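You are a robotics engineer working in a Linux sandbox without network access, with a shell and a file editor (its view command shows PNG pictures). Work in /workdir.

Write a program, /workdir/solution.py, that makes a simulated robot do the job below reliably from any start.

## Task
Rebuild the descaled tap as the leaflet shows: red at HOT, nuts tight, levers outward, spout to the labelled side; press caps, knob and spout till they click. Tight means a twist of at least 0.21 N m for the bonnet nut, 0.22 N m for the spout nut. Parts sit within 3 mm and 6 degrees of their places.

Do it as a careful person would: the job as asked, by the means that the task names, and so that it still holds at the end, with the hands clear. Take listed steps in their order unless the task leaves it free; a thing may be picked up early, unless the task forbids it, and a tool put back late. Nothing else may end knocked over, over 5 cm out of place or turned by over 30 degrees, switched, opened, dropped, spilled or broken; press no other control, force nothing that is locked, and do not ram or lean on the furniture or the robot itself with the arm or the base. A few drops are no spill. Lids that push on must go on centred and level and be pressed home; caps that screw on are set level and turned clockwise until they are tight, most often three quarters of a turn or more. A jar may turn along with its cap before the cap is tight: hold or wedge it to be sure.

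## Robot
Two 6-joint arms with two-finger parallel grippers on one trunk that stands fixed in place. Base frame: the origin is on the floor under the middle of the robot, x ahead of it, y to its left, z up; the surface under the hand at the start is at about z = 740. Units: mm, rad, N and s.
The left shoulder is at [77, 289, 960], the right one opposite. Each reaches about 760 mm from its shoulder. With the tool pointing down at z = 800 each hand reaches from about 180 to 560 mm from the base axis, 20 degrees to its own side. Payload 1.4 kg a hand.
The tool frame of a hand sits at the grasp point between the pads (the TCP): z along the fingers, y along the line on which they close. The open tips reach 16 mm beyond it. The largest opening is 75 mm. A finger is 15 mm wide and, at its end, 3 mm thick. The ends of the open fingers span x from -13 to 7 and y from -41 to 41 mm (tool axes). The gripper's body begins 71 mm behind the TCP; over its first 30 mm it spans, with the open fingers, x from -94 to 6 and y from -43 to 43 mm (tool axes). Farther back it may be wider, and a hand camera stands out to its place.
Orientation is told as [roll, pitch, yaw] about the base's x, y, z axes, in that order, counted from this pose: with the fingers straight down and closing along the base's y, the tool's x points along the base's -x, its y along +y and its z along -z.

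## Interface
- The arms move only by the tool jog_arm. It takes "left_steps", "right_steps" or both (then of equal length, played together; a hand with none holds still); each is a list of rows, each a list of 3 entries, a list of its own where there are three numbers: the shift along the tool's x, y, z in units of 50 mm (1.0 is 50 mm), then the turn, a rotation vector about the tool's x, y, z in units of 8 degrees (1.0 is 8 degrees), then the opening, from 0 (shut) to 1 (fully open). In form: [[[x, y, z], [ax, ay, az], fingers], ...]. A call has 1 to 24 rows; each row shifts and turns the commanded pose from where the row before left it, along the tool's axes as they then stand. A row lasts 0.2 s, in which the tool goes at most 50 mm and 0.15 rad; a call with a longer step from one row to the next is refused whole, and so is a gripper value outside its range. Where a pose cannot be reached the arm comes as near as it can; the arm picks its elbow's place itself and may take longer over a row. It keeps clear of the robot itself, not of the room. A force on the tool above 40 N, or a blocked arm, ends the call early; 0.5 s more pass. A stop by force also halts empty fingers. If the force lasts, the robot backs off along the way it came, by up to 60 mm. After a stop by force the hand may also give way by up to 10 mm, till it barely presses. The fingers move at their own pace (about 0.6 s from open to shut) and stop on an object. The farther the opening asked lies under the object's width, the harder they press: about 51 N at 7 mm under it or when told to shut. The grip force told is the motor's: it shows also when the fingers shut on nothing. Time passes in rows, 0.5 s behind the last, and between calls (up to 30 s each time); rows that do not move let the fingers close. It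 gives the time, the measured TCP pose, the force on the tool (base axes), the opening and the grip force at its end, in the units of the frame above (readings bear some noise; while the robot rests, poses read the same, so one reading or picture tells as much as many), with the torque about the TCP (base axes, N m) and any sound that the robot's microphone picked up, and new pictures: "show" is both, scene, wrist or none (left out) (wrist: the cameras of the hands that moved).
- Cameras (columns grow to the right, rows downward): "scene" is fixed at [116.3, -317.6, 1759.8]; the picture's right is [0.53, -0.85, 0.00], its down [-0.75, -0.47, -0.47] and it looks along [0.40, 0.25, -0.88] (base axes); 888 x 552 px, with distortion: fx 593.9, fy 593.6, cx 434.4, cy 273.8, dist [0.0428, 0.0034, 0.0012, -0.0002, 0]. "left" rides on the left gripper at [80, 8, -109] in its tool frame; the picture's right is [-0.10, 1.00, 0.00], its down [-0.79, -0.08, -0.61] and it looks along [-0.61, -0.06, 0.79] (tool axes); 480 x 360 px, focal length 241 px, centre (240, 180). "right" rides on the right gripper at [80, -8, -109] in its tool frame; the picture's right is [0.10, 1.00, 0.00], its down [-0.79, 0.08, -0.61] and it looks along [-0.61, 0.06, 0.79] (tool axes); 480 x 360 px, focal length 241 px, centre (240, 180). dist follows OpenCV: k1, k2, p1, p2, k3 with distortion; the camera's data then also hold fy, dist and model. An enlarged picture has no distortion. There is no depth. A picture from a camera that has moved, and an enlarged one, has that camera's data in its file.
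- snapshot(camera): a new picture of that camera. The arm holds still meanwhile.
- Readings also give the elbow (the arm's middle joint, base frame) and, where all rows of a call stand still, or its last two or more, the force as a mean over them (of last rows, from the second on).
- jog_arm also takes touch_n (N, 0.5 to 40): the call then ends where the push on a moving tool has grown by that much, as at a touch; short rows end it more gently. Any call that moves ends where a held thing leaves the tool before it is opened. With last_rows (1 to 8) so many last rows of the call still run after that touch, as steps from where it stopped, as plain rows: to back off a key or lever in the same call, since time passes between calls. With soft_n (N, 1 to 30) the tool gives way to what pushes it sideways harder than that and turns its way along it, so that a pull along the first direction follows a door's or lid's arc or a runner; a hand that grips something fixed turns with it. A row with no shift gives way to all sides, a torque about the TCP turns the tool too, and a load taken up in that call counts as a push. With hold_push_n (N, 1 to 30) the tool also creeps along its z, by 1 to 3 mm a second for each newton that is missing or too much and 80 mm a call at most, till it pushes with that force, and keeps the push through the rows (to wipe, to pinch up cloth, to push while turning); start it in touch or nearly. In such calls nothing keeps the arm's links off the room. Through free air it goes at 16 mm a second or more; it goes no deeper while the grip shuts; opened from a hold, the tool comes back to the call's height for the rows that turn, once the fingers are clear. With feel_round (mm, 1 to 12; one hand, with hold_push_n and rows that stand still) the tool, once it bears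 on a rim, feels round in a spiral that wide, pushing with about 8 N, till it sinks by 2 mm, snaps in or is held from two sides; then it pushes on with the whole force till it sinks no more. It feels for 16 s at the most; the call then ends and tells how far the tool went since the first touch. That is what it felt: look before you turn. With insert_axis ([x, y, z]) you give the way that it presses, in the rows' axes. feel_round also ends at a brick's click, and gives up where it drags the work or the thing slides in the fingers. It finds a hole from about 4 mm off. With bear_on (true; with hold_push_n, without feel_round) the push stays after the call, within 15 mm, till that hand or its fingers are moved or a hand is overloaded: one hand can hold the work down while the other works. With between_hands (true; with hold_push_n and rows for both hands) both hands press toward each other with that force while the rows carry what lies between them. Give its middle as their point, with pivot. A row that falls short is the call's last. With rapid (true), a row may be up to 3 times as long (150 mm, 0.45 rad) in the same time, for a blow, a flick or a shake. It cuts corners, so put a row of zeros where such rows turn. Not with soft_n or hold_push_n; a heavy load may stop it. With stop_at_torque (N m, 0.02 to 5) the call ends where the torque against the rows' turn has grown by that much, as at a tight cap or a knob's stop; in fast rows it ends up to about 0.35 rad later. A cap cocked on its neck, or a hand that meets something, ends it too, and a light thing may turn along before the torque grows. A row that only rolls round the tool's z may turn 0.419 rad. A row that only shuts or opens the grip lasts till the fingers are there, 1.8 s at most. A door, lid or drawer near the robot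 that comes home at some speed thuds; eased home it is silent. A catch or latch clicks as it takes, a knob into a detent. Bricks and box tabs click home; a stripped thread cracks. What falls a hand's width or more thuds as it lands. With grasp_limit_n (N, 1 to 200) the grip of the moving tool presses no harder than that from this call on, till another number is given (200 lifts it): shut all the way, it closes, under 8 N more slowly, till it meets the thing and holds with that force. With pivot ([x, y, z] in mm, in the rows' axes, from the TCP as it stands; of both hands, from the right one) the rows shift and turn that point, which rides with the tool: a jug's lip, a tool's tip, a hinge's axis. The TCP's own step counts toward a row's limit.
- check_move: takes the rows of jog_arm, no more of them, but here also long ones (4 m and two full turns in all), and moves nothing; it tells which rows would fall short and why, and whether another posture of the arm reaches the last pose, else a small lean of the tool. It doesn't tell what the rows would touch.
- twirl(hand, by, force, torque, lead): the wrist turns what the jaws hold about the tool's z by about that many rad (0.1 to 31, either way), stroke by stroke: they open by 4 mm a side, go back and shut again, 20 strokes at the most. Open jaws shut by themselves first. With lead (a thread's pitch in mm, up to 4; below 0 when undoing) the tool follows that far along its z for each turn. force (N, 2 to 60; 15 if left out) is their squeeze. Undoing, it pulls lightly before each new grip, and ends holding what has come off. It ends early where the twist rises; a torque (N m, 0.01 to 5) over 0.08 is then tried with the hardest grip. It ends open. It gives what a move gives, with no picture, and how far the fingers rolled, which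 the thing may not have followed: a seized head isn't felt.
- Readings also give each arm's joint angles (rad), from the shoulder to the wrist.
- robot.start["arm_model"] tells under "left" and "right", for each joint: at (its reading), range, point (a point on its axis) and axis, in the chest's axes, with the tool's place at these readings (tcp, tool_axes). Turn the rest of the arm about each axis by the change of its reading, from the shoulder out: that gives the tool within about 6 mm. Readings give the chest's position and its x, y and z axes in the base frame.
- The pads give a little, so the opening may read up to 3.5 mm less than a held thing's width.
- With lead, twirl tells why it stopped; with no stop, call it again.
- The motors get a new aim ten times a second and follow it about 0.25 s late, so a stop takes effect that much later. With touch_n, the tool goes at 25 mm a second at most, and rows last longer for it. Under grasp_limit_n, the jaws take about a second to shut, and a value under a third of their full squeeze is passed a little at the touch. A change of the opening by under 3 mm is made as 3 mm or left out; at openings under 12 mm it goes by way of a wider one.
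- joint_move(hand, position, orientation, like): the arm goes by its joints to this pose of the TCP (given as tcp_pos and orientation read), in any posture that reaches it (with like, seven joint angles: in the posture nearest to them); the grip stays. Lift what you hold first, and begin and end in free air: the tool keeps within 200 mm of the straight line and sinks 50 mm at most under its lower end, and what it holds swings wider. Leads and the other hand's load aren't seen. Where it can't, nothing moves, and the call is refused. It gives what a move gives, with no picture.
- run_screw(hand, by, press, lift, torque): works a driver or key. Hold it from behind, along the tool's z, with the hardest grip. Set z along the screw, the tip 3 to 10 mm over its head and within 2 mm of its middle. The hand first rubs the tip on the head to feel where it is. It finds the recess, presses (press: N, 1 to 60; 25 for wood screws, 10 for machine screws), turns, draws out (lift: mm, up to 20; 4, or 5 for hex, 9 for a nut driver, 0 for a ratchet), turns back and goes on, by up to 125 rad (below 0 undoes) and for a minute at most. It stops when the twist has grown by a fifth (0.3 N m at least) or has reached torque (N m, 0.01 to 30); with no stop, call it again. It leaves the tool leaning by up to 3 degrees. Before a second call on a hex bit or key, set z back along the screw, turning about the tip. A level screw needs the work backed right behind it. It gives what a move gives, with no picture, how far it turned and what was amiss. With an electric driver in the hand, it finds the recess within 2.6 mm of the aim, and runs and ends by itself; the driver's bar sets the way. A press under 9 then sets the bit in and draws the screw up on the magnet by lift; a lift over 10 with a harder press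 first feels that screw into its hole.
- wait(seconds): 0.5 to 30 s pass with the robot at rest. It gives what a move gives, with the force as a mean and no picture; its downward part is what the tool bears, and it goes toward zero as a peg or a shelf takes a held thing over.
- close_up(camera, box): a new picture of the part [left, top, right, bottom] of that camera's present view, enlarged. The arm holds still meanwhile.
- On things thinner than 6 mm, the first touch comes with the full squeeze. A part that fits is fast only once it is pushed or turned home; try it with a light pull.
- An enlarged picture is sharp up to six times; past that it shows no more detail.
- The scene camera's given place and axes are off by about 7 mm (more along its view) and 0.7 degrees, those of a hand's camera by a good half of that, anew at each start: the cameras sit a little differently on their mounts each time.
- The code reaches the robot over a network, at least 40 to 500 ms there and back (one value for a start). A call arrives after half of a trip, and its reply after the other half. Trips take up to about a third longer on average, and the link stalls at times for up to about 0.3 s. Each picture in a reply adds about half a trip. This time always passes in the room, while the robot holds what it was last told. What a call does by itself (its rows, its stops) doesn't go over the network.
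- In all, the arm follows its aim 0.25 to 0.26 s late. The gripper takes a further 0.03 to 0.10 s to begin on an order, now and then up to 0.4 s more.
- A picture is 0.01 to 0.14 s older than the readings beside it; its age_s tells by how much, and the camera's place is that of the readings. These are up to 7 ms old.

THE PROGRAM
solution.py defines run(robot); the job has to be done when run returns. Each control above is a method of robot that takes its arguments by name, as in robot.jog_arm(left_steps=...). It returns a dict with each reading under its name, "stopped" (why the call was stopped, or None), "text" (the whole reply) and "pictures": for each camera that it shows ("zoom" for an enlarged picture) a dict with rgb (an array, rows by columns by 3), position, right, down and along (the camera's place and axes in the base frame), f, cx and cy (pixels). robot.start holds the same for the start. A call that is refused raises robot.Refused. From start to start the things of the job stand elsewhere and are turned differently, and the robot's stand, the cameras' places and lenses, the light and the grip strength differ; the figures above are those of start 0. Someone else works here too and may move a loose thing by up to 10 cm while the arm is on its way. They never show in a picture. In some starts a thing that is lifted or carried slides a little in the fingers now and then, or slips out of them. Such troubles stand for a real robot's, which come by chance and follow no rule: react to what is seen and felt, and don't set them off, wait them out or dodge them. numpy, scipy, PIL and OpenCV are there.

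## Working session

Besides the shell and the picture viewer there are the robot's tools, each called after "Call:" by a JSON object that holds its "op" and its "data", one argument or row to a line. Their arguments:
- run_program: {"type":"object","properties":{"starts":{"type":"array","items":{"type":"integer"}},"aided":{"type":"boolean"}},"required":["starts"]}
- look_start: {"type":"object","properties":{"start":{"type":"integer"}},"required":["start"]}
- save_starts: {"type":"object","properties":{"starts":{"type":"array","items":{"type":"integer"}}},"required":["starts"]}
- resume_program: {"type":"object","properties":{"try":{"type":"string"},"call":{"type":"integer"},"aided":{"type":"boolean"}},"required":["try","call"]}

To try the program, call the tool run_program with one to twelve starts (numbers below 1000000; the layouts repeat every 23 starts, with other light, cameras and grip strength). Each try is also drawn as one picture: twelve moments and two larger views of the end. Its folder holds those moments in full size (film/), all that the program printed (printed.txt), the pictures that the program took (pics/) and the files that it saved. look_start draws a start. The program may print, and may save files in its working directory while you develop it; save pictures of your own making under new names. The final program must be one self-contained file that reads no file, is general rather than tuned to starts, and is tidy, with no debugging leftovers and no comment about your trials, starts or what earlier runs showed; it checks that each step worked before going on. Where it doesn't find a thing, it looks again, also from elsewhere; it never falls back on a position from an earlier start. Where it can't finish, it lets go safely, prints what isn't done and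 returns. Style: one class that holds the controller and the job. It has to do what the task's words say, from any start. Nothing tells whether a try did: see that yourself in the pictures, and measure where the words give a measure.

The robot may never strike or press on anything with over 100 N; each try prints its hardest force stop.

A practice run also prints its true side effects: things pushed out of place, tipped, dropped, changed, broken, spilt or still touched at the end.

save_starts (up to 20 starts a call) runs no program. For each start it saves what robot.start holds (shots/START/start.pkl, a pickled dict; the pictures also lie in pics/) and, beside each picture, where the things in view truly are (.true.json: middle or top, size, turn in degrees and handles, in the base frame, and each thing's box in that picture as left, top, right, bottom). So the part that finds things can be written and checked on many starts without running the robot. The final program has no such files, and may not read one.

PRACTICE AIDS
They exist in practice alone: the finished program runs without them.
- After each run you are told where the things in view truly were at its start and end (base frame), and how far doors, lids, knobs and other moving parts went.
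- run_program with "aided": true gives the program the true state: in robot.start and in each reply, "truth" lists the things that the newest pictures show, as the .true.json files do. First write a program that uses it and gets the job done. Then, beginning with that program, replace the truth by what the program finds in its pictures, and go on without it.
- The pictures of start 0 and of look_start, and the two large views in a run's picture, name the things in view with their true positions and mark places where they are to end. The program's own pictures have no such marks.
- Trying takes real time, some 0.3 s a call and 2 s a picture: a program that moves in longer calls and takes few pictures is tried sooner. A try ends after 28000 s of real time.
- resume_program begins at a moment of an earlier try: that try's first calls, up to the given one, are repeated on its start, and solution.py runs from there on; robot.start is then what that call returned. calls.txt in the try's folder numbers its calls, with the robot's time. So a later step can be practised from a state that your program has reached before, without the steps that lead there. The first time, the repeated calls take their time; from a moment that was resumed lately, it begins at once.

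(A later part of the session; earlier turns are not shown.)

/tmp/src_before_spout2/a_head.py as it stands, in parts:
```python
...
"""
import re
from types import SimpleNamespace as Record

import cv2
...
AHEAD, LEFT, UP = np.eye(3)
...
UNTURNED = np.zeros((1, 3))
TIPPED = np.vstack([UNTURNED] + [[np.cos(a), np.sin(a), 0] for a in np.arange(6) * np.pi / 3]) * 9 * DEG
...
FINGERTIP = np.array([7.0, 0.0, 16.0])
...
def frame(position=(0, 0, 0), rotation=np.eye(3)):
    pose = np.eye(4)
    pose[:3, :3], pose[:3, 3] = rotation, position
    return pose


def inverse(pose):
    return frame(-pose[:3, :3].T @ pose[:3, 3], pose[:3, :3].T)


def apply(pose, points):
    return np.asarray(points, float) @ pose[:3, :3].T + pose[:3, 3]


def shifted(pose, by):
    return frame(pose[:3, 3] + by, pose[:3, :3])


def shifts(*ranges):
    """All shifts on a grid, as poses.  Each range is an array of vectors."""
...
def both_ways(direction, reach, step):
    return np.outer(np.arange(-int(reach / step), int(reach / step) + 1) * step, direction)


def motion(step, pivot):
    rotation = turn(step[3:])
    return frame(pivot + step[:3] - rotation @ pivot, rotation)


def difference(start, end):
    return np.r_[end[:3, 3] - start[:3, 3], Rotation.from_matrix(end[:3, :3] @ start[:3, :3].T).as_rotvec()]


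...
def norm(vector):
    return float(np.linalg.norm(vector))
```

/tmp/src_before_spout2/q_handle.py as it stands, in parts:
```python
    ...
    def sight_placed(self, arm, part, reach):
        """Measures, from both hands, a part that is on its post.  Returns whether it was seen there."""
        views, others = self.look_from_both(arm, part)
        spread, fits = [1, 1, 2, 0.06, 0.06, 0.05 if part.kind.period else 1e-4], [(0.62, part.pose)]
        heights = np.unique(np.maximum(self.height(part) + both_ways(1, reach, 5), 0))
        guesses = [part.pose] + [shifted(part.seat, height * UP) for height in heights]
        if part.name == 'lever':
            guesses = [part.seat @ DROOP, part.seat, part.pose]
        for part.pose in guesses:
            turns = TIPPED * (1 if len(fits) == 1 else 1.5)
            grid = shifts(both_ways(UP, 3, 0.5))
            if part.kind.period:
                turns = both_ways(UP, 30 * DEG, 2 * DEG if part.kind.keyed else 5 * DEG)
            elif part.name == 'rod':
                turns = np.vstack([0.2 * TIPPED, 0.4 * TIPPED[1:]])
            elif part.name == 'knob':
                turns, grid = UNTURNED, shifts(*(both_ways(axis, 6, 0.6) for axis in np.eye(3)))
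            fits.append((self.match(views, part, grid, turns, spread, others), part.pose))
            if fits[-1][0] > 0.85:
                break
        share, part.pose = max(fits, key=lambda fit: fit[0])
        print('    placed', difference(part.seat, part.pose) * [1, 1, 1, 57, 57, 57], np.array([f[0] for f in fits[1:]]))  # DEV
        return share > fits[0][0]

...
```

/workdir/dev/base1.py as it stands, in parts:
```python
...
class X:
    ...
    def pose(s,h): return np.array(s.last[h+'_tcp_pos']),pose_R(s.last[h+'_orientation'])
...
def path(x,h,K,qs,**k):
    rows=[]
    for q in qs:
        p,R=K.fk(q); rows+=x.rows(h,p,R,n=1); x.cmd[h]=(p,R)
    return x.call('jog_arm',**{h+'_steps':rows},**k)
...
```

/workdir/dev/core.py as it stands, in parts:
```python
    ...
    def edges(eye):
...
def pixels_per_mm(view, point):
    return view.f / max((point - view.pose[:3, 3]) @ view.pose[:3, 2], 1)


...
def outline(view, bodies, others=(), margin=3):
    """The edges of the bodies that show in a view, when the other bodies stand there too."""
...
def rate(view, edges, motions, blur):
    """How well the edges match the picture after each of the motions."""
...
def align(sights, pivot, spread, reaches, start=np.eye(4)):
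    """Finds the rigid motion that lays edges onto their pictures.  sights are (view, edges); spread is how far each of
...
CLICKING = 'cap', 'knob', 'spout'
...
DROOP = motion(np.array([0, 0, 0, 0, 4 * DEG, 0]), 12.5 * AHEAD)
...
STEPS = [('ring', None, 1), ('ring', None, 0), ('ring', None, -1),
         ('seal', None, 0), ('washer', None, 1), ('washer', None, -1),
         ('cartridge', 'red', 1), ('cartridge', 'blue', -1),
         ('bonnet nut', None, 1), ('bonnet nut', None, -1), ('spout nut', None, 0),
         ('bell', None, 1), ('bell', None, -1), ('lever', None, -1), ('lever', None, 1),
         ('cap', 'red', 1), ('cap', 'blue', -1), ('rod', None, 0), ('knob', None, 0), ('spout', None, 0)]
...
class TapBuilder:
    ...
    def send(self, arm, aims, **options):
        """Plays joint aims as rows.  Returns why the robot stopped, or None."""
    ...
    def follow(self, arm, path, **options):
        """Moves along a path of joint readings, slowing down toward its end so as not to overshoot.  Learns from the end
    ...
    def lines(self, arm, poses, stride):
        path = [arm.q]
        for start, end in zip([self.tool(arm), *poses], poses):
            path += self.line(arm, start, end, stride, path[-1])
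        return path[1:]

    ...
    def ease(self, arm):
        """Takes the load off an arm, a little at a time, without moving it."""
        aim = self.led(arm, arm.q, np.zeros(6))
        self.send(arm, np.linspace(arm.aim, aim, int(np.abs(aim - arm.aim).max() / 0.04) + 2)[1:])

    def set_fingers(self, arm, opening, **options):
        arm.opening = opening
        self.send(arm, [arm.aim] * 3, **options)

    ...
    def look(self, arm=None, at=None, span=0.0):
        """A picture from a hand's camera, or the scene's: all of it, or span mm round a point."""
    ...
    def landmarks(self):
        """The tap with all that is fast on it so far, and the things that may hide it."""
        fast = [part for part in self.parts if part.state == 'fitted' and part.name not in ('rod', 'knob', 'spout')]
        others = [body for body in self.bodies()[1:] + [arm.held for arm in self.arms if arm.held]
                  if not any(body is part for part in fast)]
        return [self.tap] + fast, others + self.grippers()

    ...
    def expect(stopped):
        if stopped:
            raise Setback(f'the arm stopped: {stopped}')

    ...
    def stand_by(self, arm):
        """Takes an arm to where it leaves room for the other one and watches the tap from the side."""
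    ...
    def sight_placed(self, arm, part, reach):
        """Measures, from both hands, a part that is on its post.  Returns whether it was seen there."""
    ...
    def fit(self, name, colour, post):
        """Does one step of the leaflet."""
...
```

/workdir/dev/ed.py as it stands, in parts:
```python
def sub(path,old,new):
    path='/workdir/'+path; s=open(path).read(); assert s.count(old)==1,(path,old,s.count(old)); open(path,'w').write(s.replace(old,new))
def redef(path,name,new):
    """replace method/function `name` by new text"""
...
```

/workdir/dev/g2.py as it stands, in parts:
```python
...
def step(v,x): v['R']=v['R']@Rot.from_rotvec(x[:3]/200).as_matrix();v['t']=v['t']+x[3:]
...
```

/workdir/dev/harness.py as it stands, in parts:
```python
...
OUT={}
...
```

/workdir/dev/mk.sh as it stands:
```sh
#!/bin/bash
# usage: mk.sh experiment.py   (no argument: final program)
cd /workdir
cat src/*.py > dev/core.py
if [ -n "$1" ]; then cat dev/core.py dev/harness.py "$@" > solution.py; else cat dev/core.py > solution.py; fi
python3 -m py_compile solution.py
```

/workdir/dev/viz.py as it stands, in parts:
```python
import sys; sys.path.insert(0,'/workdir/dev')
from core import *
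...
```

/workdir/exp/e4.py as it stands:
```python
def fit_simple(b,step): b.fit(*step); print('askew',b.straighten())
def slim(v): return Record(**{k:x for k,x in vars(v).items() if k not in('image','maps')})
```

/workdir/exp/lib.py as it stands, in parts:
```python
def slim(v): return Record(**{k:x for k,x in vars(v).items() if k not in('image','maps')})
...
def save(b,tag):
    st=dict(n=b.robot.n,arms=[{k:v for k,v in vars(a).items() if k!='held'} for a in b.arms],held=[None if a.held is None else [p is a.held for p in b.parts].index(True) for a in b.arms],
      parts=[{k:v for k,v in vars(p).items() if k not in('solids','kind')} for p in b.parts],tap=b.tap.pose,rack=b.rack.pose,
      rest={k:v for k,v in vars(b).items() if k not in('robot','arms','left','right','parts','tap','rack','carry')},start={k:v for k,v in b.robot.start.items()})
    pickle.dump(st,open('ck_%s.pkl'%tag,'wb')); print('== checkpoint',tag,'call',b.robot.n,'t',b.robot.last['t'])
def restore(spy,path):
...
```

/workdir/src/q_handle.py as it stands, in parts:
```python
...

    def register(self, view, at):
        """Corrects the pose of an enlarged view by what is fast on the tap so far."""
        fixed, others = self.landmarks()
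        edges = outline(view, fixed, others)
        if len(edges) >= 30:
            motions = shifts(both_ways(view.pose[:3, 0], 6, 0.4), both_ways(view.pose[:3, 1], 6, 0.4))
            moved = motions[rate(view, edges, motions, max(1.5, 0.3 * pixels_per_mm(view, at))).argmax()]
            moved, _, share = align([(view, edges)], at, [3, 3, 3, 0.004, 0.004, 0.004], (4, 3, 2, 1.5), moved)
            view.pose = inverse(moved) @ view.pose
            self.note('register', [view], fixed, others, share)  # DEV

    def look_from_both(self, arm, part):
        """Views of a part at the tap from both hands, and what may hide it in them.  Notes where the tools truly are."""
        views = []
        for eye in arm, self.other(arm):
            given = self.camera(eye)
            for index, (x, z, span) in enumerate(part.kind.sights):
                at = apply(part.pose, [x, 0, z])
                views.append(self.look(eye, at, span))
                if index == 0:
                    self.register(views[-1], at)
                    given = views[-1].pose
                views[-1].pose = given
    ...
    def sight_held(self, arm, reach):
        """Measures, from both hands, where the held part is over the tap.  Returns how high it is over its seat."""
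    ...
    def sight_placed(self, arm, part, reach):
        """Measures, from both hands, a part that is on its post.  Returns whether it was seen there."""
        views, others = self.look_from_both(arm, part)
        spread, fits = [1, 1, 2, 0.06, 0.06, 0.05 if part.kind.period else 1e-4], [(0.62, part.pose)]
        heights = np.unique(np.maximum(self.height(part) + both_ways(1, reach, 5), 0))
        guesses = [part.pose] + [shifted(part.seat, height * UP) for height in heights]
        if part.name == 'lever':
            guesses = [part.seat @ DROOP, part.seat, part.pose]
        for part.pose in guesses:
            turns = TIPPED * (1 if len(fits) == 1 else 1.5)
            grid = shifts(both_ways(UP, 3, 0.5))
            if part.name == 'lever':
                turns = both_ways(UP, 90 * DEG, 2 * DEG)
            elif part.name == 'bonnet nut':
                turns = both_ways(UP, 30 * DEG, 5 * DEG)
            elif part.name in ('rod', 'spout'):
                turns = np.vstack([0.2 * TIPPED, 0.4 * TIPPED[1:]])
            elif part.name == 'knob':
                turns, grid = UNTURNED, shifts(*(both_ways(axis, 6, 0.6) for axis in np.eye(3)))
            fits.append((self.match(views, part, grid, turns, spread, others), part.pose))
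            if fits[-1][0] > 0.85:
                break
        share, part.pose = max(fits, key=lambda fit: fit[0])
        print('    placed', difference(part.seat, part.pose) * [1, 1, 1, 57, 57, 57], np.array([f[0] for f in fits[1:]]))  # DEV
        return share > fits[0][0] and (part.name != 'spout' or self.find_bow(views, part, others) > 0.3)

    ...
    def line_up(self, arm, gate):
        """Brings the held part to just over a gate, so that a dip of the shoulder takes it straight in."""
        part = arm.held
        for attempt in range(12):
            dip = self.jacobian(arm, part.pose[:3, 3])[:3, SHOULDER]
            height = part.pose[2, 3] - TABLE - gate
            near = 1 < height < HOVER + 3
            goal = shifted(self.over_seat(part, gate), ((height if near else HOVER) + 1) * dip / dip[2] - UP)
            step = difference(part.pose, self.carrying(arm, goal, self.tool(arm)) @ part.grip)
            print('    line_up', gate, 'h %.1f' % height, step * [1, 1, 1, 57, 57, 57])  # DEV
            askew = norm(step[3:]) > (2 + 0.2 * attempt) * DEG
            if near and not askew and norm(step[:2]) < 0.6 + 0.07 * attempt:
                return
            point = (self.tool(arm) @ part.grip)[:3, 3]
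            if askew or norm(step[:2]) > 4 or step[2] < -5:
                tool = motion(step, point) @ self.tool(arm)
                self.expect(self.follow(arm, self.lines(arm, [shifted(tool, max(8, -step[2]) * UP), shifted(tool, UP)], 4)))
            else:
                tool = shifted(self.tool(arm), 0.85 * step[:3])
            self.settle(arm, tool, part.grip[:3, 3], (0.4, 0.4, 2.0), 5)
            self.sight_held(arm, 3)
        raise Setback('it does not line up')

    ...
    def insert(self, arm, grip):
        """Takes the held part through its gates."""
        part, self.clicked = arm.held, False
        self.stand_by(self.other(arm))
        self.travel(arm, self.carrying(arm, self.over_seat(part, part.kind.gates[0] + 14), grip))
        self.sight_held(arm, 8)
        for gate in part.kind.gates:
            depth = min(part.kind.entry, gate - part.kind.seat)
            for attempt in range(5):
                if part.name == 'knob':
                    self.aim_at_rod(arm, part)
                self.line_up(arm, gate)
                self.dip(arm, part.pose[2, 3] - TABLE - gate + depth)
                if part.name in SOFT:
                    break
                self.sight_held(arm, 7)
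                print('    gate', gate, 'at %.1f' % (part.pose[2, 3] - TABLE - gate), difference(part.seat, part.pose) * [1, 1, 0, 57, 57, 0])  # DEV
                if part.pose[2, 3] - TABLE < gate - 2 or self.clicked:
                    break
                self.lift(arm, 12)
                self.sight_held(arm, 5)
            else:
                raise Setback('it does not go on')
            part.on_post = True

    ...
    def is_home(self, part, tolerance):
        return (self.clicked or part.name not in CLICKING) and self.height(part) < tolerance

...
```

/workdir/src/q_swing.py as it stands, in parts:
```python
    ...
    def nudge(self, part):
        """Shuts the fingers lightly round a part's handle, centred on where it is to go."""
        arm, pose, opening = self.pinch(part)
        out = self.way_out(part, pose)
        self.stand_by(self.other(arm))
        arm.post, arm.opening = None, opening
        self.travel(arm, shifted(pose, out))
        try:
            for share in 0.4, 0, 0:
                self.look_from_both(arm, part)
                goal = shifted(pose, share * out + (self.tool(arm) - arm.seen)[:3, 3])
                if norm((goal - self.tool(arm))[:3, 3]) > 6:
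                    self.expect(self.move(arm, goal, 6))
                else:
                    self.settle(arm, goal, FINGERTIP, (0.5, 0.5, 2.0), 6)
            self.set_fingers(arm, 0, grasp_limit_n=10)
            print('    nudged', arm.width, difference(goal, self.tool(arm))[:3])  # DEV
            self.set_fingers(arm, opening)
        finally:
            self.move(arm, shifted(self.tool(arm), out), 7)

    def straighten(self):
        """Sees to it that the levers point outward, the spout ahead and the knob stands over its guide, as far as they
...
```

```bash
cd /workdir && cp -r src /tmp/src_before_full && python3 - <<'E'
import sys; sys.path.insert(0,'/workdir/dev')
from ed import *
redef('src/q_handle.py','register','''    def register(self, view, at):
        """Corrects the pose of an enlarged view by what is fast on the tap so far.  It tries shifts across the view
        first and, if these match poorly, also small turns and shifts along it."""
        fixed, others = self.landmarks()
        edges, (right, down, along) = outline(view, fixed, others), view.pose[:3, :3].T
        if len(edges) < 30:
            return
        grid, blur = shifts(both_ways(right, 8, 0.4), both_ways(down, 8, 0.4)), max(1.5, 0.3 * pixels_per_mm(view, at))
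        steps = [np.r_[4 * a * along, 0.02 * (b * right + c * down)] for a, b, c in product((0, -1, 1), repeat=3)]
        fits = []
        for starts in steps[:1], steps[1:]:
            motions = np.vstack([grid @ motion(step, at) for step in starts]).reshape(len(starts), -1, 4, 4)
            scores = np.array([rate(view, edges[::len(edges) // 250 + 1], each, blur) for each in motions])
            for best in np.argsort(-scores.max(1))[:3]:
                fits.append(align([(view, edges)], at, [3, 3, 3, 0.01, 0.01, 0.01], (4, 3, 2, 1.5),
                                  motions[best, scores[best].argmax()]))
            if fits[0][2] > 0.76:
                break
        moved, _, share = max(fits, key=lambda fit: fit[2])
        view.pose = inverse(moved) @ view.pose
        self.note('register', [view], fixed, others, share)  # DEV
''')
sub('src/a_head.py','import re\n','import re\nfrom itertools import product\n')
sub('src/q_handle.py','''        if part.name == 'lever':
            guesses = [part.seat @ DROOP, part.seat, part.pose]
''','''        if part.name == 'lever':
            guesses = [part.seat @ DROOP, part.seat, part.pose]
        elif part.name == 'spout':
            guesses, spread = guesses[1:], [0.3, 0.3, 2, 0.005, 0.005, 1e-4]
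''')
sub('src/q_handle.py','''            elif part.name in ('rod', 'spout'):
                turns = np.vstack([0.2 * TIPPED, 0.4 * TIPPED[1:]])
''','''            elif part.name == 'rod':
                turns = np.vstack([0.2 * TIPPED, 0.4 * TIPPED[1:]])
            elif part.name == 'spout':
                turns = UNTURNED
''')
sub('src/q_handle.py','''            self.sight_held(arm, 7)
            return self.clicked or self.is_home(part, 0.8)
''','''            return self.clicked or self.sight_held(arm, 7) < 0.8 and part.name not in CLICKING
''')
sub('src/q_handle.py','''            if askew or norm(step[:2]) > 4 or step[2] < -5:
                tool = motion(step, point) @ self.tool(arm)
                self.expect(self.follow(arm, self.lines(arm, [shifted(tool, max(8, -step[2]) * UP), shifted(tool, UP)], 4)))
''','''            if askew or norm(step[:2]) > 4 or step[2] < -5 or height < 1.5:
                tool = motion(step, point) @ self.tool(arm)
                self.expect(self.follow(arm, self.lines(arm, [shifted(tool, max(8, -step[2]) * UP), shifted(tool, UP)], 4)))
''')
sub('src/q_swing.py','''            self.set_fingers(arm, 0, grasp_limit_n=10)
            print('    nudged', arm.width, difference(goal, self.tool(arm))[:3])  # DEV
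''','''            q, goal = arm.q, self.tool(arm) @ frame(FINGERTIP)
            self.set_fingers(arm, 0, grasp_limit_n=15)
            for _ in range(15):
                print('    nudged', arm.width, difference(goal, self.tool(arm) @ frame(FINGERTIP))[:3], arm.force)  # DEV
                if abs(apply(inverse(goal) @ self.tool(arm), FINGERTIP)[1]) < 0.6:
                    break
                self.expect(self.send(arm, [arm.aim + share * (q - arm.q) for share in (0.5, 1, 1)]))
            self.ease(arm)
''')
E
cat > exp/m.py <<'X'
def main(spy):
    b=restore(spy,'/workdir/runs/042_start4/ck_19.pkl')
    print(b.straighten())
X
dev/mk.sh exp/lib.py exp/e4.py exp/m.py
```

```text
(no output)
```

Call:
{"op": "resume_program", "data": {
  "try": "042_start4",
  "call": 2279
}}

```text
start 4: the program ran to its end; ended at 4487 s after 328 calls; force stops 0; side effects: none; picture: runs/043_start4/film.png
truly, at the start (base frame, mm): trim ring middle [406.0, -224.0, 744.0], turned -99.0 degrees; trim ring middle [378.0, -322.0, 744.0], turned -89.0 degrees; trim ring middle [421.0, -468.0, 744.0], turned -68.0 degrees; seat washer middle [407.0, 106.0, 745.0], turned -110.0 degrees; red cartridge middle [585.0, 220.0, 791.0], turned -90.0 degrees; valve bell middle [456.0, -318.0, 761.0], turned -94.0 degrees; tap lever middle [654.0, -234.0, 746.0], turned -107.0 degrees; seat washer middle [395.0, 159.0, 745.0], turned -57.0 degrees; blue cartridge middle [585.0, 275.0, 791.0], turned -90.0 degrees; valve bell middle [466.0, -394.0, 761.0], turned -99.0 degrees; tap lever middle [647.0, -447.0, 746.0], turned -127.0 degrees; spout seal middle [421.0, 46.0, 745.0], turned -59.0 degrees; lift rod middle [585.0, 165.0, 785.0], turned -90.0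 degrees; bonnet nut middle [490.0, 169.0, 747.0], turned -106.0 degrees; red index cap middle [553.0, -404.0, 746.0], turned -92.0 degrees; bonnet nut middle [437.0, 271.0, 747.0], turned -120.0 degrees
truly, at the end (base frame, mm): trim ring middle [519.0, -101.0, 794.0], turned -101.0 degrees; trim ring middle [519.0, -24.0, 794.0], turned -54.0 degrees; trim ring middle [520.0, -176.0, 794.0], turned -29.0 degrees; valve bell middle [519.0, -24.0, 819.0], turned -58.0 degrees; tap lever middle [521.0, -202.0, 846.0], turned -88.0 degrees; valve bell middle [519.0, -176.0, 819.0], turned -70.0 degrees; tap lever middle [520.0, 2.0, 846.0], turned 90.0 degrees; lift rod middle [553.0, -101.0, 835.0], turned -89.0 degrees; red index cap middle [520.0, -24.0, 860.0], turned -49.0 degrees; blue index cap middle [520.0, -176.0, 860.0], turned -48.0 degrees; spout nut middle [520.0, -100.0, 818.0], turned -36.0 degrees; swan neck spout middle [473.0, -97.0, 894.0], turned -94.0 degrees; rod knob middle [553.0, -101.0, 882.0], turned -68.0 degrees
.5 -1.2]
    nudged 21.5 [-0.42  4.65  0.23] [-1.   3.5 -0.2]
    nudged 21.5 [-0.26  4.33  0.25] [0.2 5.2 0.1]
    nudged 21.5 [-0.56  3.92  0.18] [0.1 5.4 0.6]
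    nudged 21.5 [-0.58  3.77  0.11] [-0.9  5.9  0.3]
    nudged 21.5 [-0.48  3.48  0.14] [ 1.5  8.1 -0.1]
    nudged 21.5 [-0.28  3.13  0.18] [ 1.4  8.6 -0.5]
    nudged 21.5 [-0.49  2.77  0.  ] [-0.8  7.8  0.5]
    nudged 21.5 [-0.87  2.35 -0.26] [-1.7  8.6  0. ]
    nudged 21.5 [-0.65  2.19 -0.37] [-1.6  7.7  0.4]
    nudged 21.5 [-0.41  1.97  0.05] [-0.5  9.3  0.2]
    placed [ 0.18 -0.1  -0.12  0.02  0.07 -0.  ] [0.95]
    bow 0.64 177.9
    straight? spout True [-0.36 -4.05  0.  ]
    nudged 21.5 [0.16 7.01 0.48] [ 0.3  1.7 -0.1]
    nudged 21.5 [0.46 6.2  0.44] [-0.7  1.6  0. ]
    nudged 21.5 [0.33 5.86 0.09] [ 0.2  1.9 -0.6]
    nudged 21.5 [0.18 5.58 0.23] [-0.9  3.1  0.1]
    nudged 21.5 [-0.09  5.45  0.21] [ 1.7  3.9 -0.4]
    nudged 21.5 [-0.01  5.03  0.08] [-1.1  4.5  0.6]
    nudged 21.5 [-0.12  4.71  0.17] [-0.5  6.8  0.8]
    nudged 21.5 [-0.26  4.22  0.2 ] [-0.1  6.7 -0.3]
    nudged 21.5 [-0.36  4.12  0.11] [ 1.4  8.2 -0.2]
    nudged 21.5 [-0.52  3.59  0.54] [2.  9.4 0. ]
    nudged 21.5 [-0.43  3.28  0.  ] [0.3 9.1 0.3]
    nudged 21.5 [-0.42  3.1  -0.03] [0.9 9.2 1. ]
    nudged 21.5 [-0.15  2.41 -0.06] [ 0.8 11.2  0.6]
    nudged 21.5 [-0.38  2.3  -0.1 ] [ 0.3 10.3  0.4]
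    nudged 21.5 [-0.45  2.12  0.23] [ 0.4 11.4 -0.2]
    placed [ 0.27 -0.09 -0.13  0.03 -0.    0.  ] [0.93]
    bow 0.64 177.9
    straight? spout True [-0.33 -4.04  0.  ]
    nudged 21.5 [-0.07  5.62  0.29] [ 1.1  1.  -0.4]
    nudged 21.5 [-0.02  5.3   0.24] [-0.6  1.5  0.3]
    nudged 21.5 [0.05 4.68 0.21] [0.4 3.1 0.5]
    nudged 21.5 [-0.52  4.76  0.06] [-0.5  1.8 -0.7]
    nudged 21.5 [-0.31  4.16 -0.  ] [ 0.7  3.9 -0.7]
    nudged 21.5 [-0.13  3.86 -0.05] [ 0.6  4.4 -0.5]
    nudged 21.5 [-0.24  3.87  0.07] [1.6 5.6 0.1]
    nudged 21.5 [-0.24  3.53  0.4 ] [ 1.5  6.4 -0.3]
    nudged 21.5 [-0.21  3.33 -0.15] [-0.1  5.3 -0.1]
    nudged 21.5 [-0.28  3.01  0.21] [1.  7.8 0.9]
    nudged 21.5 [-0.37  2.73  0.37] [ 0.3  7.1 -0.3]
    nudged 21.5 [-0.49  2.51  0.09] [-0.8  7.1 -1.1]
    nudged 21.5 [-0.47  2.32  0.04] [-0.4  7.9 -0.5]
    nudged 21.5 [-0.43  1.91  0.05] [-1.2  6.6 -0.7]
    nudged 21.5 [-0.27  1.92  0.04] [-0.8  8.7 -0.7]
    placed [ 0.17 -0.11 -0.08 -0.01  0.02 -0.  ] [0.94]
    bow 0.64 177.9
    straight? spout True [-0.26 -4.1   0.  ]
['spout']
calls 2607 sim t 4484.9 real 362 cpu 48
```

```bash
cd /workdir; grep -n "snap\|bow\|spout:" runs/039_start4/printed.txt runs/040_start4/printed.txt runs/041_start4/printed.txt | head -40; tail -25 runs/040_start4/printed.txt; head -30 runs/043_start4/printed.txt
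```

```text
runs/039_start4/printed.txt:2:spout: it is not where it was
runs/039_start4/printed.txt:6:spout: it is not where it was
runs/039_start4/printed.txt:10:spout: it is not where it was
runs/039_start4/printed.txt:14:spout: it is not where it was
runs/039_start4/printed.txt:53:   [1962] jog_arm  ['heard: snap']
runs/039_start4/printed.txt:59:spout: the arm stopped: stopped in row 16 (left hand): the force on the tool passed its limit at 48 N (the readings are from after the stop); the commanded pose is now the measured one
runs/039_start4/printed.txt:70:spout: it is not where it was
    tap seen 0.70 [0.4  2.94 0.03]
    tap seen 0.71 [-0.77 -0.28  0.9 ]
    tap seen 0.68 [-1.81  3.43 -0.96]
    tap seen 0.69 [ 0.25 -2.82 -0.04]
    tap seen 0.65 [-0.77 -0.46  1.6 ]
    tap seen 0.75 [-0.5  -3.06 -1.02]
== checkpoint shot call 2049 t 3704.1
calls 2049 sim t 3704.1 real 37 cpu 3
    placed [-0.09 -0.05  0.37 -2.26  0.44 -0.7 ] [0.92]
    straight? lever True [-0.51 -0.03  0.  ]
    placed [-0.24  0.55  0.29  2.65  0.88  2.83] [0.96]
    straight? lever True [-2.13 -0.54  0.  ]
    placed [ 0.04 -0.55 -0.15  0.69  1.16 -0.  ] [0.98]
    straight? knob True [-0.12  0.6   0.  ]
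    placed [ 0.29 -0.06 -0.11  0.01 -0.01  0.  ] [0.93]
    bow 0.62 177.9
    straight? spout True [-0.34 -4.12  0.  ]
    nudged 21.5 [0.23 7.28 0.7 ] [ 0.6  0.6 -0.3]
    nudged 21.5 [0.05 7.04 0.8 ] [0.2 1.7 0.2]
    nudged 21.5 [-0.1   6.46  0.38] [1.1 3.5 0.5]
    nudged 21.5 [-0.01  5.81  0.61] [ 1.4  3.9 -0.5]
    nudged 21.5 [-0.1   5.37  0.3 ] [0.5 5.7 0.1]
    nudged 21.5 [-0.28  5.17  0.19] [-0.5  4.6 -0.4]
    nudged 21.5 [-0.21  4.88  0.26] [ 0.6  6.3 -0.4]
    nudged 21.5 [-0.34  4.49  0.27] [-0.1  6.8 -0.1]
    nudged 21.5 [-0.41  4.25  0.11] [-0.3  7.8  0.4]
    nudged 21.5 [-0.45  3.73  0.22] [0.3 8.4 0.5]
    nudged 21.5 [-0.76  3.39  0.08] [ 0.2 10.  -0.3]
    nudged 21.5 [-0.85  3.32  0.11] [-0.4  9.4 -0.7]
    nudged 21.5 [-0.58  2.63  0.01] [-0.3 10.6  0.3]
    nudged 21.5 [-0.58  2.58  0.01] [-1.  10.6 -0.2]
    nudged 21.5 [-1.19  1.94 -0.41] [-2.6  9.2  0.7]
    placed [ 0.2  -0.07 -0.1   0.04  0.02  0.  ] [0.97]
    bow 0.64 176.9
    straight? spout True [-0.37 -5.72  0.  ]
    nudged 21.5 [0.88 6.74 0.72] [0.3 0.  0.5]
    nudged 21.5 [0.8  5.83 0.53] [-1.1  0.6  1. ]
    nudged 21.5 [0.64 5.42 0.57] [0.9 2.6 0. ]
```

```bash
cd /workdir && sed -n 14,80p runs/039_start4/printed.txt | cut -c1-170; python3 - <<'E'
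import pickle
L=pickle.load(open('/workdir/runs/039_start4/log.pkl','rb'))
for e in L['log']:
    r=e['reply']
    if 1955<=e['n']<=1972 and 'left_tcp_pos' in r and e['name']!='close_up': print(e['n'],e['name'],r['left_tcp_pos'],r['left_orientation'],r['left_contact_force'],r['left_wrist_torque'],r['left_width'])
E
```

```text
spout: it is not where it was
    found spout  [577.5 110.9 753.1] -98 1.58
## spout left  tilt 68 yaw 7 -75 call 1824
    take 40 [577.24 111.45 752.95] [-36.05  -8.27  17.83   0.02  -2.62   1.21]
    take 14 [573.38 111.82 752.81] [-10.67  -2.57   6.97  -0.66  -0.79  -4.21]
    take 3 [578.58 110.03 752.79] [-6.88  1.09  3.48 -0.48 -0.17  1.88]
    settled [-0.83 -0.06  0.24 -2.47  0.07 -0.99]
    width 18.1 53.2
    held cam [-3.97 -1.72 -0.89] grip change [ -0.6    2.2    2.05  -1.17   0.   -13.57] [0.54 0.46]
    line_up 98 h 9.9 [ 4.92 -4.91 -5.89  0.05 -1.18 12.15]
    held cam [-3.19 -0.77 -2.04] grip change [ 0.77 -0.73 -0.22 -0.38 -0.12  6.6 ] [0.56 0.49]
    line_up 98 h 1.4 [-2.28 -3.68 -0.    0.66 -1.   -7.8 ]
    held cam [-4.02 -1.31 -1.82] grip change [-2.1  -2.57 -3.56  0.39  0.16 -0.53] [0.54 0.49]
    line_up 98 h -2.7 [ 0.11 -0.81  6.66  0.21 -1.26 -1.96]
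    held cam [-4.   -0.66 -1.77] grip change [-0.26 -0.64  2.61 -0.03 -0.08  3.67] [0.53 0.48]
    line_up 98 h 6.3 [ 1.14 -0.21 -0.    0.54 -0.7  -5.4 ]
    held cam [-3.61 -0.89 -1.89] grip change [-0.42 -0.02 -0.36  0.46  0.28 -6.65] [0.52 0.49]
    line_up 98 h 8.4 [ 0.99  3.66 -4.43 -1.26  1.74  7.97]
    held cam [-4.96 -2.65 -2.3 ] grip change [ 0.14  0.32  0.41 -1.37  0.52  3.76] [0.52 0.5 ]
    line_up 98 h 2.9 [ 0.3   0.12 -0.    1.28 -0.55 -3.54]
    held cam [-5.22 -1.88 -1.63] grip change [ 0.05 -1.36  0.67 -0.91  0.46 -3.34] [0.6  0.52]
    line_up 98 h 4.1 [ 0.65  0.22 -0.    0.61 -0.22  3.19]
    held cam [-4.32 -1.34 -2.28] grip change [-0.39  0.13  0.27 -1.52  0.54 -4.74] [0.62 0.55]
    line_up 98 h 3.7 [ 0.28 -0.06 -0.    0.35  0.82  5.03]
    held cam [-4.38 -1.87 -1.95] grip change [-0.12  0.06 -0.05 -0.3   0.06 -3.24] [0.61 0.59]
    line_up 98 h 14.1 [  1.88   4.17 -10.08   0.92   0.91   4.65]
    held cam [-5.13 -1.64 -2.23] grip change [ 0.14 -0.53  0.   -0.36  0.64  1.35] [0.71 0.66]
    line_up 98 h 2.6 [ 0.47  0.11 -0.   -0.79  0.45 -1.08]
      dip lead 27 left -0.8 [ 0.1  0.6 -0.5]
    held cam [-3.92 -2.45 -0.92] grip change [-0.71  0.76  0.05 -0.29  1.09 -4.17] [0.77]
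    gate 98 at -7.2 [ 0.04 -0.27  0.    0.7   1.38 -0.  ]
    bear 2 [-1.3 -0.2  2.3]
    held cam [-4.21 -2.85  0.23] grip change [ 0.12 -0.17 -0.15  0.21  0.2  -5.68] [0.76]
    bear 5 [-1.   0.7  4.8]
    held cam [-2.68 -2.44  1.48] grip change [ -0.14   0.33   0.03  -0.17   0.28 -10.53] [0.83]
    bear 8 [-2.5  1.8  9.4]
    held cam [-2.14 -2.09  3.24] grip change [ 0.14 -0.11 -0.03 -0.18  0.02 -5.78] [0.84]
    bear 11 [-3.1  2.8 13.7]
    held cam [-2.49 -0.21  5.65] grip change [ 1.87 -2.89 -0.3  -0.5  -0.12 -5.59] [0.8]
   [1962] jog_arm  ['heard: snap']
    bear 15 [-8.1  7.2 20. ]
    held cam [0.46 0.91 5.77] grip change [ 3.98 -1.06  1.17 -3.55 -3.97  0.34] [0.58 0.62]
    held cam [-2.8  -1.88 -1.52] grip change [-3.49  1.56 -1.09 -0.31  1.78  7.99] [0.74]
    true_up [-0.81  2.35 -0.12  1.67  1.87 23.71]
   [1973] jog_arm stopped in row 16 (left hand): the force on the tool passed its limit at 48 N (the readings are from after the stop); the commanded pose is now the meas
spout: the arm stopped: stopped in row 16 (left hand): the force on the tool passed its limit at 48 N (the readings are from after the stop); the commanded pose is now th
   [1974] joint_move  ['stops so far: 1, the hardest at 48 N']
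   [1975] jog_arm  ['stops so far: 1, the hardest at 48 N']
   [1976] jog_arm  ['stops so far: 1, the hardest at 48 N']
   [1977] jog_arm  ['stops so far: 1, the hardest at 48 N']
   [1978] jog_arm  ['stops so far: 1, the hardest at 48 N']
   [1979] jog_arm  ['stops so far: 1, the hardest at 48 N']
   [1980] jog_arm  ['stops so far: 1, the hardest at 48 N']
   [1981] joint_move  ['stops so far: 1, the hardest at 48 N']
   [1982] jog_arm  ['stops so far: 1, the hardest at 48 N']
   [1983] jog_arm  ['stops so far: 1, the hardest at 48 N']
spout: it is not where it was
   [1985] joint_move  ['stops so far: 1, the hardest at 48 N']
   [1986] jog_arm  ['stops so far: 1, the hardest at 48 N']
   [1987] jog_arm  ['stops so far: 1, the hardest at 48 N']
   [1988] jog_arm  ['stops so far: 1, the hardest at 48 N']
   [1989] jog_arm  ['stops so far: 1, the hardest at 48 N']
   [1990] joint_move  ['stops so far: 1, the hardest at 48 N']
   [1991] jog_arm  ['stops so far: 1, the hardest at 48 N']
   [1995] jog_arm  ['stops so far: 1, the hardest at 48 N']
   [1999] jog_arm  ['stops so far: 1, the hardest at 48 N']
   [2000] jog_arm  ['stops so far: 1, the hardest at 48 N']
1957 jog_arm [512.7, -100.0, 887.2] [0.065, -1.152, -1.082] [-3.1, 2.8, 13.7] [-0.02, -0.03, 0.03] 18.1
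1962 jog_arm [509.4, -100.4, 883.5] [0.061, -1.14, -1.098] [-8.1, 7.2, 20.0] [0.03, -0.51, 0.13] 18.1
1967 jog_arm [513.3, -101.4, 893.0] [0.105, -1.159, -1.136] [-4.1, 4.0, 3.2] [0.26, -0.47, 0.2] 18.1
1972 jog_arm [511.3, -101.6, 894.4] [0.08, -1.187, -0.986] [-1.8, 9.9, -2.5] [-2.02, -1.14, -1.4] 18.1
```

```bash
cd /workdir && python3 - <<'E'
import json,glob
f=sorted(glob.glob('shots/4/pics/*scene.true.json'))[0]; d=json.load(open(f)); print(type(d), str(d)[:700])
E
cat > exp/m.py <<'X'
def truth_of(r,name):
    t=r.get('truth') or []
    if isinstance(t,dict): t=t.get('things',t)
    return [x for x in t if name in str(x.get('name'))]
def main(spy):
    b=restore(spy,'/workdir/runs/038_start4/ck_18.pkl'); D=OUT['bow']=[]
    plain=b.look_from_both
    def both(arm,part):
        views,others=plain(arm,part)
        if part.name=='spout':
            sv=[b.look(None,apply(part.pose,[20,0,40]),s) for s in (300,170)]
            tr=truth_of(spy.log[-1]['reply'],'spout')
            print('   truth',[(x['name'],x.get('middle'),x.get('turn')) for x in tr] if D else tr)
            D.append(dict(n=spy.n,views=[slim(v) for v in views],scene=[slim(v) for v in sv],truth=spy.log[-1]['reply'].get('truth'),pose=part.pose.copy(),seen=[(e.seen.copy(),e.width) for e in b.arms],tools=[b.tool(e) for e in b.arms],held=arm.held is not None))
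        return views,others
    b.look_from_both=both
    b.fit(*STEPS[19])
    for a in b.arms: b.stand_by(a)
    b.sight_placed(b.right,b.parts[-1],0); save(b,'19')
X
dev/mk.sh exp/lib.py exp/e4.py exp/m.py
```

```text
<class 'dict'> {'time_s': 0.0, 'things': [{'name': 'trim ring', 'centre': [406.0, -224.0, 744.0], 'size': [49.0, 49.0, 8.0], 'yaw': -99.0, 'tilt': 0, 'foot_top_z': [740.0, 748.0], 'box': [478, 389, 496, 421]}, {'name': 'trim ring', 'centre': [378.0, -322.0, 744.0], 'size': [49.0, 49.0, 8.0], 'yaw': -89.0, 'tilt': 0, 'foot_top_z': [740.0, 748.0], 'box': [523, 420, 558, 455]}, {'name': 'trim ring', 'centre': [421.0, -468.0, 744.0], 'size': [49.0, 49.0, 8.0], 'yaw': -68.0, 'tilt': 0, 'foot_top_z': [740.0, 748.0], 'box': [626, 413, 661, 448]}, {'name': 'seat washer', 'centre': [407.0, 106.0, 745.0], 'size': [17.0, 17.0, 10.0], 'yaw': -110.0, 'tilt': 0, 'foot_top_z': [740.0, 750.0], 'box': [259, 350, 272, 362]}
```

Call:
{"op": "resume_program", "data": {
  "try": "038_start4",
  "call": 1760,
  "aided": true
}}

```text
start 4: the program ran to its end; ended at 3632 s after 362 calls; force stops 0; side effects: none; picture: runs/044_start4/film.png
truly, at the start (base frame, mm): trim ring middle [406.0, -224.0, 744.0], turned -99.0 degrees; trim ring middle [378.0, -322.0, 744.0], turned -89.0 degrees; trim ring middle [421.0, -468.0, 744.0], turned -68.0 degrees; seat washer middle [407.0, 106.0, 745.0], turned -110.0 degrees; red cartridge middle [585.0, 220.0, 791.0], turned -90.0 degrees; valve bell middle [456.0, -318.0, 761.0], turned -94.0 degrees; tap lever middle [654.0, -234.0, 746.0], turned -107.0 degrees; seat washer middle [395.0, 159.0, 745.0], turned -57.0 degrees; blue cartridge middle [585.0, 275.0, 791.0], turned -90.0 degrees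; valve bell middle [466.0, -394.0, 761.0], turned -99.0 degrees; tap lever middle [647.0, -447.0, 746.0], turned -127.0 degrees; spout seal middle [421.0, 46.0, 745.0], turned -59.0 degrees; lift rod middle [585.0, 165.0, 785.0], turned -90.0 degrees; bonnet nut middle [490.0, 169.0, 747.0], turned -106.0 degrees; red index cap middle [553.0, -404.0, 746.0], turned -92.0 degrees; bonnet nut middle [437.0, 271.0, 747.0], turned -120.0 degrees
truly, at the end (base frame, mm): trim ring middle [519.0, -101.0, 794.0], turned -101.0 degrees; trim ring middle [519.0, -24.0, 794.0], turned -54.0 degrees; trim ring middle [520.0, -176.0, 794.0], turned -29.0 degrees; valve bell middle [519.0, -24.0, 819.0], turned -58.0 degrees; tap lever middle [521.0, -202.0, 846.0], turned -88.0 degrees; valve bell middle [519.0, -176.0, 819.0], turned -70.0 degrees; tap lever middle [520.0, 2.0, 846.0], turned 90.0 degrees; lift rod middle [553.0, -101.0, 835.0], turned -89.0 degrees; red index cap middle [520.0, -24.0, 860.0], turned -49.0 degrees; blue index cap middle [520.0, -176.0, 860.0], turned -48.0 degrees; spout nut middle [520.0, -100.0, 818.0], turned -36.0 degrees; swan neck spout middle [473.0, -100.0, 894.0], turned -90.0 degrees; rod knob middle [553.0, -101.0, 882.0], turned -68.0 degrees
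pose is now the measured one
    take 1 [ 518.99 -106.95  804.27] [-37.39 -54.74  16.69  -0.84   0.44  -0.84]
    take 0.35 [ 520.   -107.78  804.77] [-10.68 -18.14   8.88  -0.09  -0.39  -0.77]
    take 0.07 [ 519.53 -107.3   804.38] [ -1.66 -11.49   5.04   0.23  -0.3   -0.88]
    settled [  2.71 -13.43   4.71  -0.16  -1.81  -1.06]
    width 17.4 53.0
    bear 2 [-5.3 -1.3  3.8]
   truth [('spout nut', None, None), ('swan neck spout', None, None)]
    held cam [-0.8   1.21  1.27] grip change [-3.11 -0.38  1.79  2.55  1.19 -0.32] [0.65 0.62]
    bear 5 [-3.1 -1.5  9.3]
   truth [('spout nut', None, None), ('swan neck spout', None, None)]
    held cam [-0.68 -0.52  1.55] grip change [-0.76  6.03  0.49  4.82  0.06  0.57] [0.92]
    bear 8 [-3.8 -1.2 11.5]
   truth [('spout nut', None, None), ('swan neck spout', None, None)]
    held cam [ 0.51 -0.51  3.66] grip change [-0.7  -0.74 -0.17 -0.45  0.48 -0.03] [0.93]
    bear 11 [-3.7 -1.8 13.7]
   truth [('spout nut', None, None), ('swan neck spout', None, None)]
    held cam [1.66 0.94 5.72] grip change [-0.07 -0.25 -0.02 -0.03 -0.13  0.01] [0.91]
    bear 15 [-2.9 -1.4 17.9]
   truth [('spout nut', None, None), ('swan neck spout', None, None)]
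    held cam [2.27 0.55 7.13] grip change [ 0.04 -0.11  0.01 -0.02 -0.12  0.  ] [0.92]
    bear 19 [-4.4 -0.9 20.3]
   truth [('spout nut', None, None), ('swan neck spout', None, None)]
    held cam [6.41 0.2  8.59] grip change [ 1.08  3.2   0.11  0.06  1.62 -0.24] [0.71 0.69]
    bear 23 [-5.7 -1.6 25.1]
   truth [('spout nut', None, None), ('swan neck spout', None, None)]
    held cam [ 6.35 -3.46  8.8 ] grip change [-0.57 -1.87 -2.83  0.12 -0.01 -0.04] [1.]
   [2097] jog_arm stopped in row 2 (right hand): the held thing left the tool; the commanded pose is now the measured one []
spout: the arm stopped: stopped in row 2 (right hand): the held thing left the tool; the commanded pose is now the measured one
    spout [-11.16 -82.61   5.43] 0.48
    spout [-10.96  80.26   5.55] 0.55
    spout [-11.82 -78.3    5.75] 0.59
Traceback (most recent call last):
  File "solution.py", line 1918, in run
    try: main(spy)
         ~~~~^^^^^
  File "solution.py", line 1967, in main
    b.fit(*STEPS[19])
    ~~~~~^^^^^^^^^^^^
  File "solution.py", line 1889, in fit
    part = self.choose(name, colour, self.seat(name, post))
  File "solution.py", line 1805, in choose
    raise Setback('it cannot be found')
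<run_path>.Setback: it cannot be found
calls 2122 sim t 3628.1 real 515 cpu 84
```

```bash
cd /workdir && grep -v "^   truth" runs/044_start4/printed.txt | cut -c1-190 | head -90; grep -m1 "^   truth" runs/044_start4/printed.txt | cut -c1-900
```

```text
    spout [  0.01 -80.59   5.42] 0.9
    bow 0.4 -178.2
## spout left  tilt 68 yaw -63 -65 call 1768
    take 1 [578.88 113.23 744.08] [-28.15  53.76  25.28   0.23   0.67   0.85]
    take 0.35 [577.29 112.4  743.94] [-9.93 20.21  6.49  0.14  0.43  0.27]
    take 0.07 [577.77 112.6  744.02] [-2.59  2.82  1.04  0.02 -0.01  0.1 ]
    settled [-1.16 -0.19  0.07  1.14 -0.29  0.52]
    width 18.1 52.7
    held cam [-3.19 -1.14 -1.54] grip change [ 2.86 -4.    0.37 -1.3  -1.23  0.03] [0.76]
    line_up 98 h 1.9 [ 5.53  1.48 -0.    0.11 -0.46  0.72]
    held cam [-2.77 -1.08 -2.42] grip change [-0.17 -0.38  0.33 -0.95  0.41  0.16] [0.76]
    line_up 98 h -2.0 [ 1.92 -0.38  5.97  0.36 -1.13  0.61]
    held cam [-3.48 -0.56 -2.21] grip change [ 0.25 -0.94 -0.05 -0.38  0.23  0.11] [0.73]
    line_up 98 h 4.1 [ 2.2  -1.31 -0.   -0.43 -0.9   0.28]
    held cam [-3.34 -1.25 -2.58] grip change [-0.25  0.75 -0.01  0.16 -0.26 -0.01] [0.72 0.67]
    line_up 98 h 1.8 [ 4.21 -2.64 -0.   -1.14 -0.84  0.67]
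    held cam [-4.4  -2.49 -2.35] grip change [-0.21  0.11  0.05  0.04  0.13  0.08] [0.71 0.66]
    line_up 98 h 0.7 [ 3.76 -0.69  3.34 -0.47 -0.46  0.89]
    held cam [-3.35 -0.58 -2.1 ] grip change [ 0.11 -0.76  0.13 -0.31  0.38  0.07] [0.73]
    line_up 98 h 2.9 [-0.09 -1.42 -0.   -0.48 -0.32  0.34]
    held cam [-4.22 -2.24 -2.32] grip change [-0.1   0.46 -0.25  0.29 -0.19  0.03] [0.71 0.66]
    line_up 98 h 2.0 [ 2.24 -0.98 -0.   -0.79 -0.56  0.71]
    held cam [-3.92 -2.05 -2.29] grip change [ 0.02 -0.19  0.11 -0.23 -0.12  0.04] [0.71 0.66]
    line_up 98 h 2.0 [ 1.16 -1.14 -0.   -0.95  0.23  0.46]
    held cam [-3.25 -0.98 -2.16] grip change [-0.04  0.14 -0.04  0.09 -0.15  0.03] [0.75]
    line_up 98 h 1.6 [ 0.96 -1.56 -0.   -1.31  0.74  0.32]
    held cam [-2.73 -1.02 -2.31] grip change [-0.13  0.45 -0.03  0.24 -0.09  0.08] [0.78]
    line_up 98 h 1.5 [ 1.55 -1.01 -0.   -1.51  1.18  0.67]
    held cam [-2.51 -0.69 -2.46] grip change [ 0.02 -0.38  0.05 -0.29  0.14  0.02] [0.72 0.68]
    line_up 98 h 1.0 [ 0.87 -1.1  -0.   -1.47  1.46  0.48]
    held cam [-4.37 -2.92 -1.83] grip change [-0.01 -0.13  0.09  0.06  0.22  0.08] [0.74]
    line_up 98 h 2.0 [ 2.68  2.4  -0.   -0.15 -0.57  0.77]
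    held cam [-3.32 -1.43 -2.05] grip change [-0.09 -0.02  0.03 -0.24  0.    0.06] [0.76]
spout: it does not line up
    held cam [-2.81 -0.9  -1.34] grip change [-0.14  0.7  -0.24  1.07  0.02 -0.12] [0.78]
    line_up 98 h 1.1 [ 6.36 -5.06 -0.   -2.28 -1.57  0.61]
    held cam [-3.11 -1.12 -2.5 ] grip change [-0.07 -0.33  0.21 -0.65  0.14  0.02] [0.76]
    line_up 98 h -2.9 [ 0.95 -0.44  6.87 -0.31  0.36  0.67]
    held cam [-2.96 -0.52 -2.23] grip change [ 0.22 -0.76  0.   -0.39  0.13  0.04] [0.7  0.65]
    line_up 98 h 5.7 [-0.56  0.11 -0.    0.14 -0.16  0.5 ]
      dip lead 27 left -7.3 [-2.9  1.8 -0.7]
    held cam [-2.44 -0.84 -1.1 ] grip change [ 0.16  0.   -0.12  0.34 -0.61 -0.11] [0.78]
    gate 98 at -11.9 [-0.24 -0.07  0.    0.94  1.1   0.  ]
    bear 2 [-2.4  1.8  4.5]
    held cam [-4.15  2.18  0.87] grip change [ 0.51 -5.26 -0.2  -1.23  0.94  0.32] [0.78]
    bear 5 [-4.2  2.9  6.4]
    held cam [-1.35 -1.99  1.64] grip change [-2.02  3.7   0.41 -0.5   0.    0.13] [0.76]
    bear 8 [-5.4  4.6  9.6]
    held cam [-1.36 -3.2   2.14] grip change [ 0.68  0.66  0.34 -1.18 -1.05  0.28] [0.74]
    bear 11 [-4.8  4.9 13. ]
    held cam [-3.52  4.37  3.97] grip change [ 4.02 -6.56  0.19 -1.07 -0.24  0.16] [0.83]
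    bear 15 [-6.4  7.3 19.1]
    held cam [ 3.14 -1.46  6.77] grip change [-1.7   2.97  0.36 -0.41 -0.76  0.48] [0.87]
    bear 19 [-6.8  7.9 23.1]
    held cam [3.75 1.59 3.36] grip change [ 4.38 -7.78 -1.33 -5.53 -2.19 -0.  ] [0.   0.54]
    bear 23 [-6.4  8.1 26.1]
    held cam [-6.11 -0.67  6.68] grip change [-1.71  7.06  2.43  1.98 -0.06  0.09] [0.64 0.46]
   [2021] jog_arm stopped in row 5 (left hand): the arm was blocked; the commanded pose is now the measured one []
spout: the arm stopped: stopped in row 5 (left hand): the arm was blocked; the commanded pose is now the measured one
    take 1 [ 518.99 -106.95  804.27] [-37.39 -54.74  16.69  -0.84   0.44  -0.84]
    take 0.35 [ 520.   -107.78  804.77] [-10.68 -18.14   8.88  -0.09  -0.39  -0.77]
    take 0.07 [ 519.53 -107.3   804.38] [ -1.66 -11.49   5.04   0.23  -0.3   -0.88]
    settled [  2.71 -13.43   4.71  -0.16  -1.81  -1.06]
    width 17.4 53.0
    bear 2 [-5.3 -1.3  3.8]
    held cam [-0.8   1.21  1.27] grip change [-3.11 -0.38  1.79  2.55  1.19 -0.32] [0.65 0.62]
    bear 5 [-3.1 -1.5  9.3]
    held cam [-0.68 -0.52  1.55] grip change [-0.76  6.03  0.49  4.82  0.06  0.57] [0.92]
    bear 8 [-3.8 -1.2 11.5]
    held cam [ 0.51 -0.51  3.66] grip change [-0.7  -0.74 -0.17 -0.45  0.48 -0.03] [0.93]
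    bear 11 [-3.7 -1.8 13.7]
    held cam [1.66 0.94 5.72] grip change [-0.07 -0.25 -0.02 -0.03 -0.13  0.01] [0.91]
    bear 15 [-2.9 -1.4 17.9]
    held cam [2.27 0.55 7.13] grip change [ 0.04 -0.11  0.01 -0.02 -0.12  0.  ] [0.92]
    bear 19 [-4.4 -0.9 20.3]
    held cam [6.41 0.2  8.59] grip change [ 1.08  3.2   0.11  0.06  1.62 -0.24] [0.71 0.69]
    bear 23 [-5.7 -1.6 25.1]
    held cam [ 6.35 -3.46  8.8 ] grip change [-0.57 -1.87 -2.83  0.12 -0.01 -0.04] [1.]
   [2097] jog_arm stopped in row 2 (right hand): the held thing left the tool; the commanded pose is now the measured one []
spout: the arm stopped: stopped in row 2 (right hand): the held thing left the tool; the commanded pose is now the measured one
    spout [-11.16 -82.61   5.43] 0.48
    spout [-10.96  80.26   5.55] 0.55
    spout [-11.82 -78.3    5.75] 0.59
Traceback (most recent call last):
  File "solution.py", line 1918, in run
    try: main(spy)
         ~~~~^^^^^
  File "solution.py", line 1967, in main
    b.fit(*STEPS[19])
    ~~~~~^^^^^^^^^^^^
```

View /workdir/runs/044_start4/film.png

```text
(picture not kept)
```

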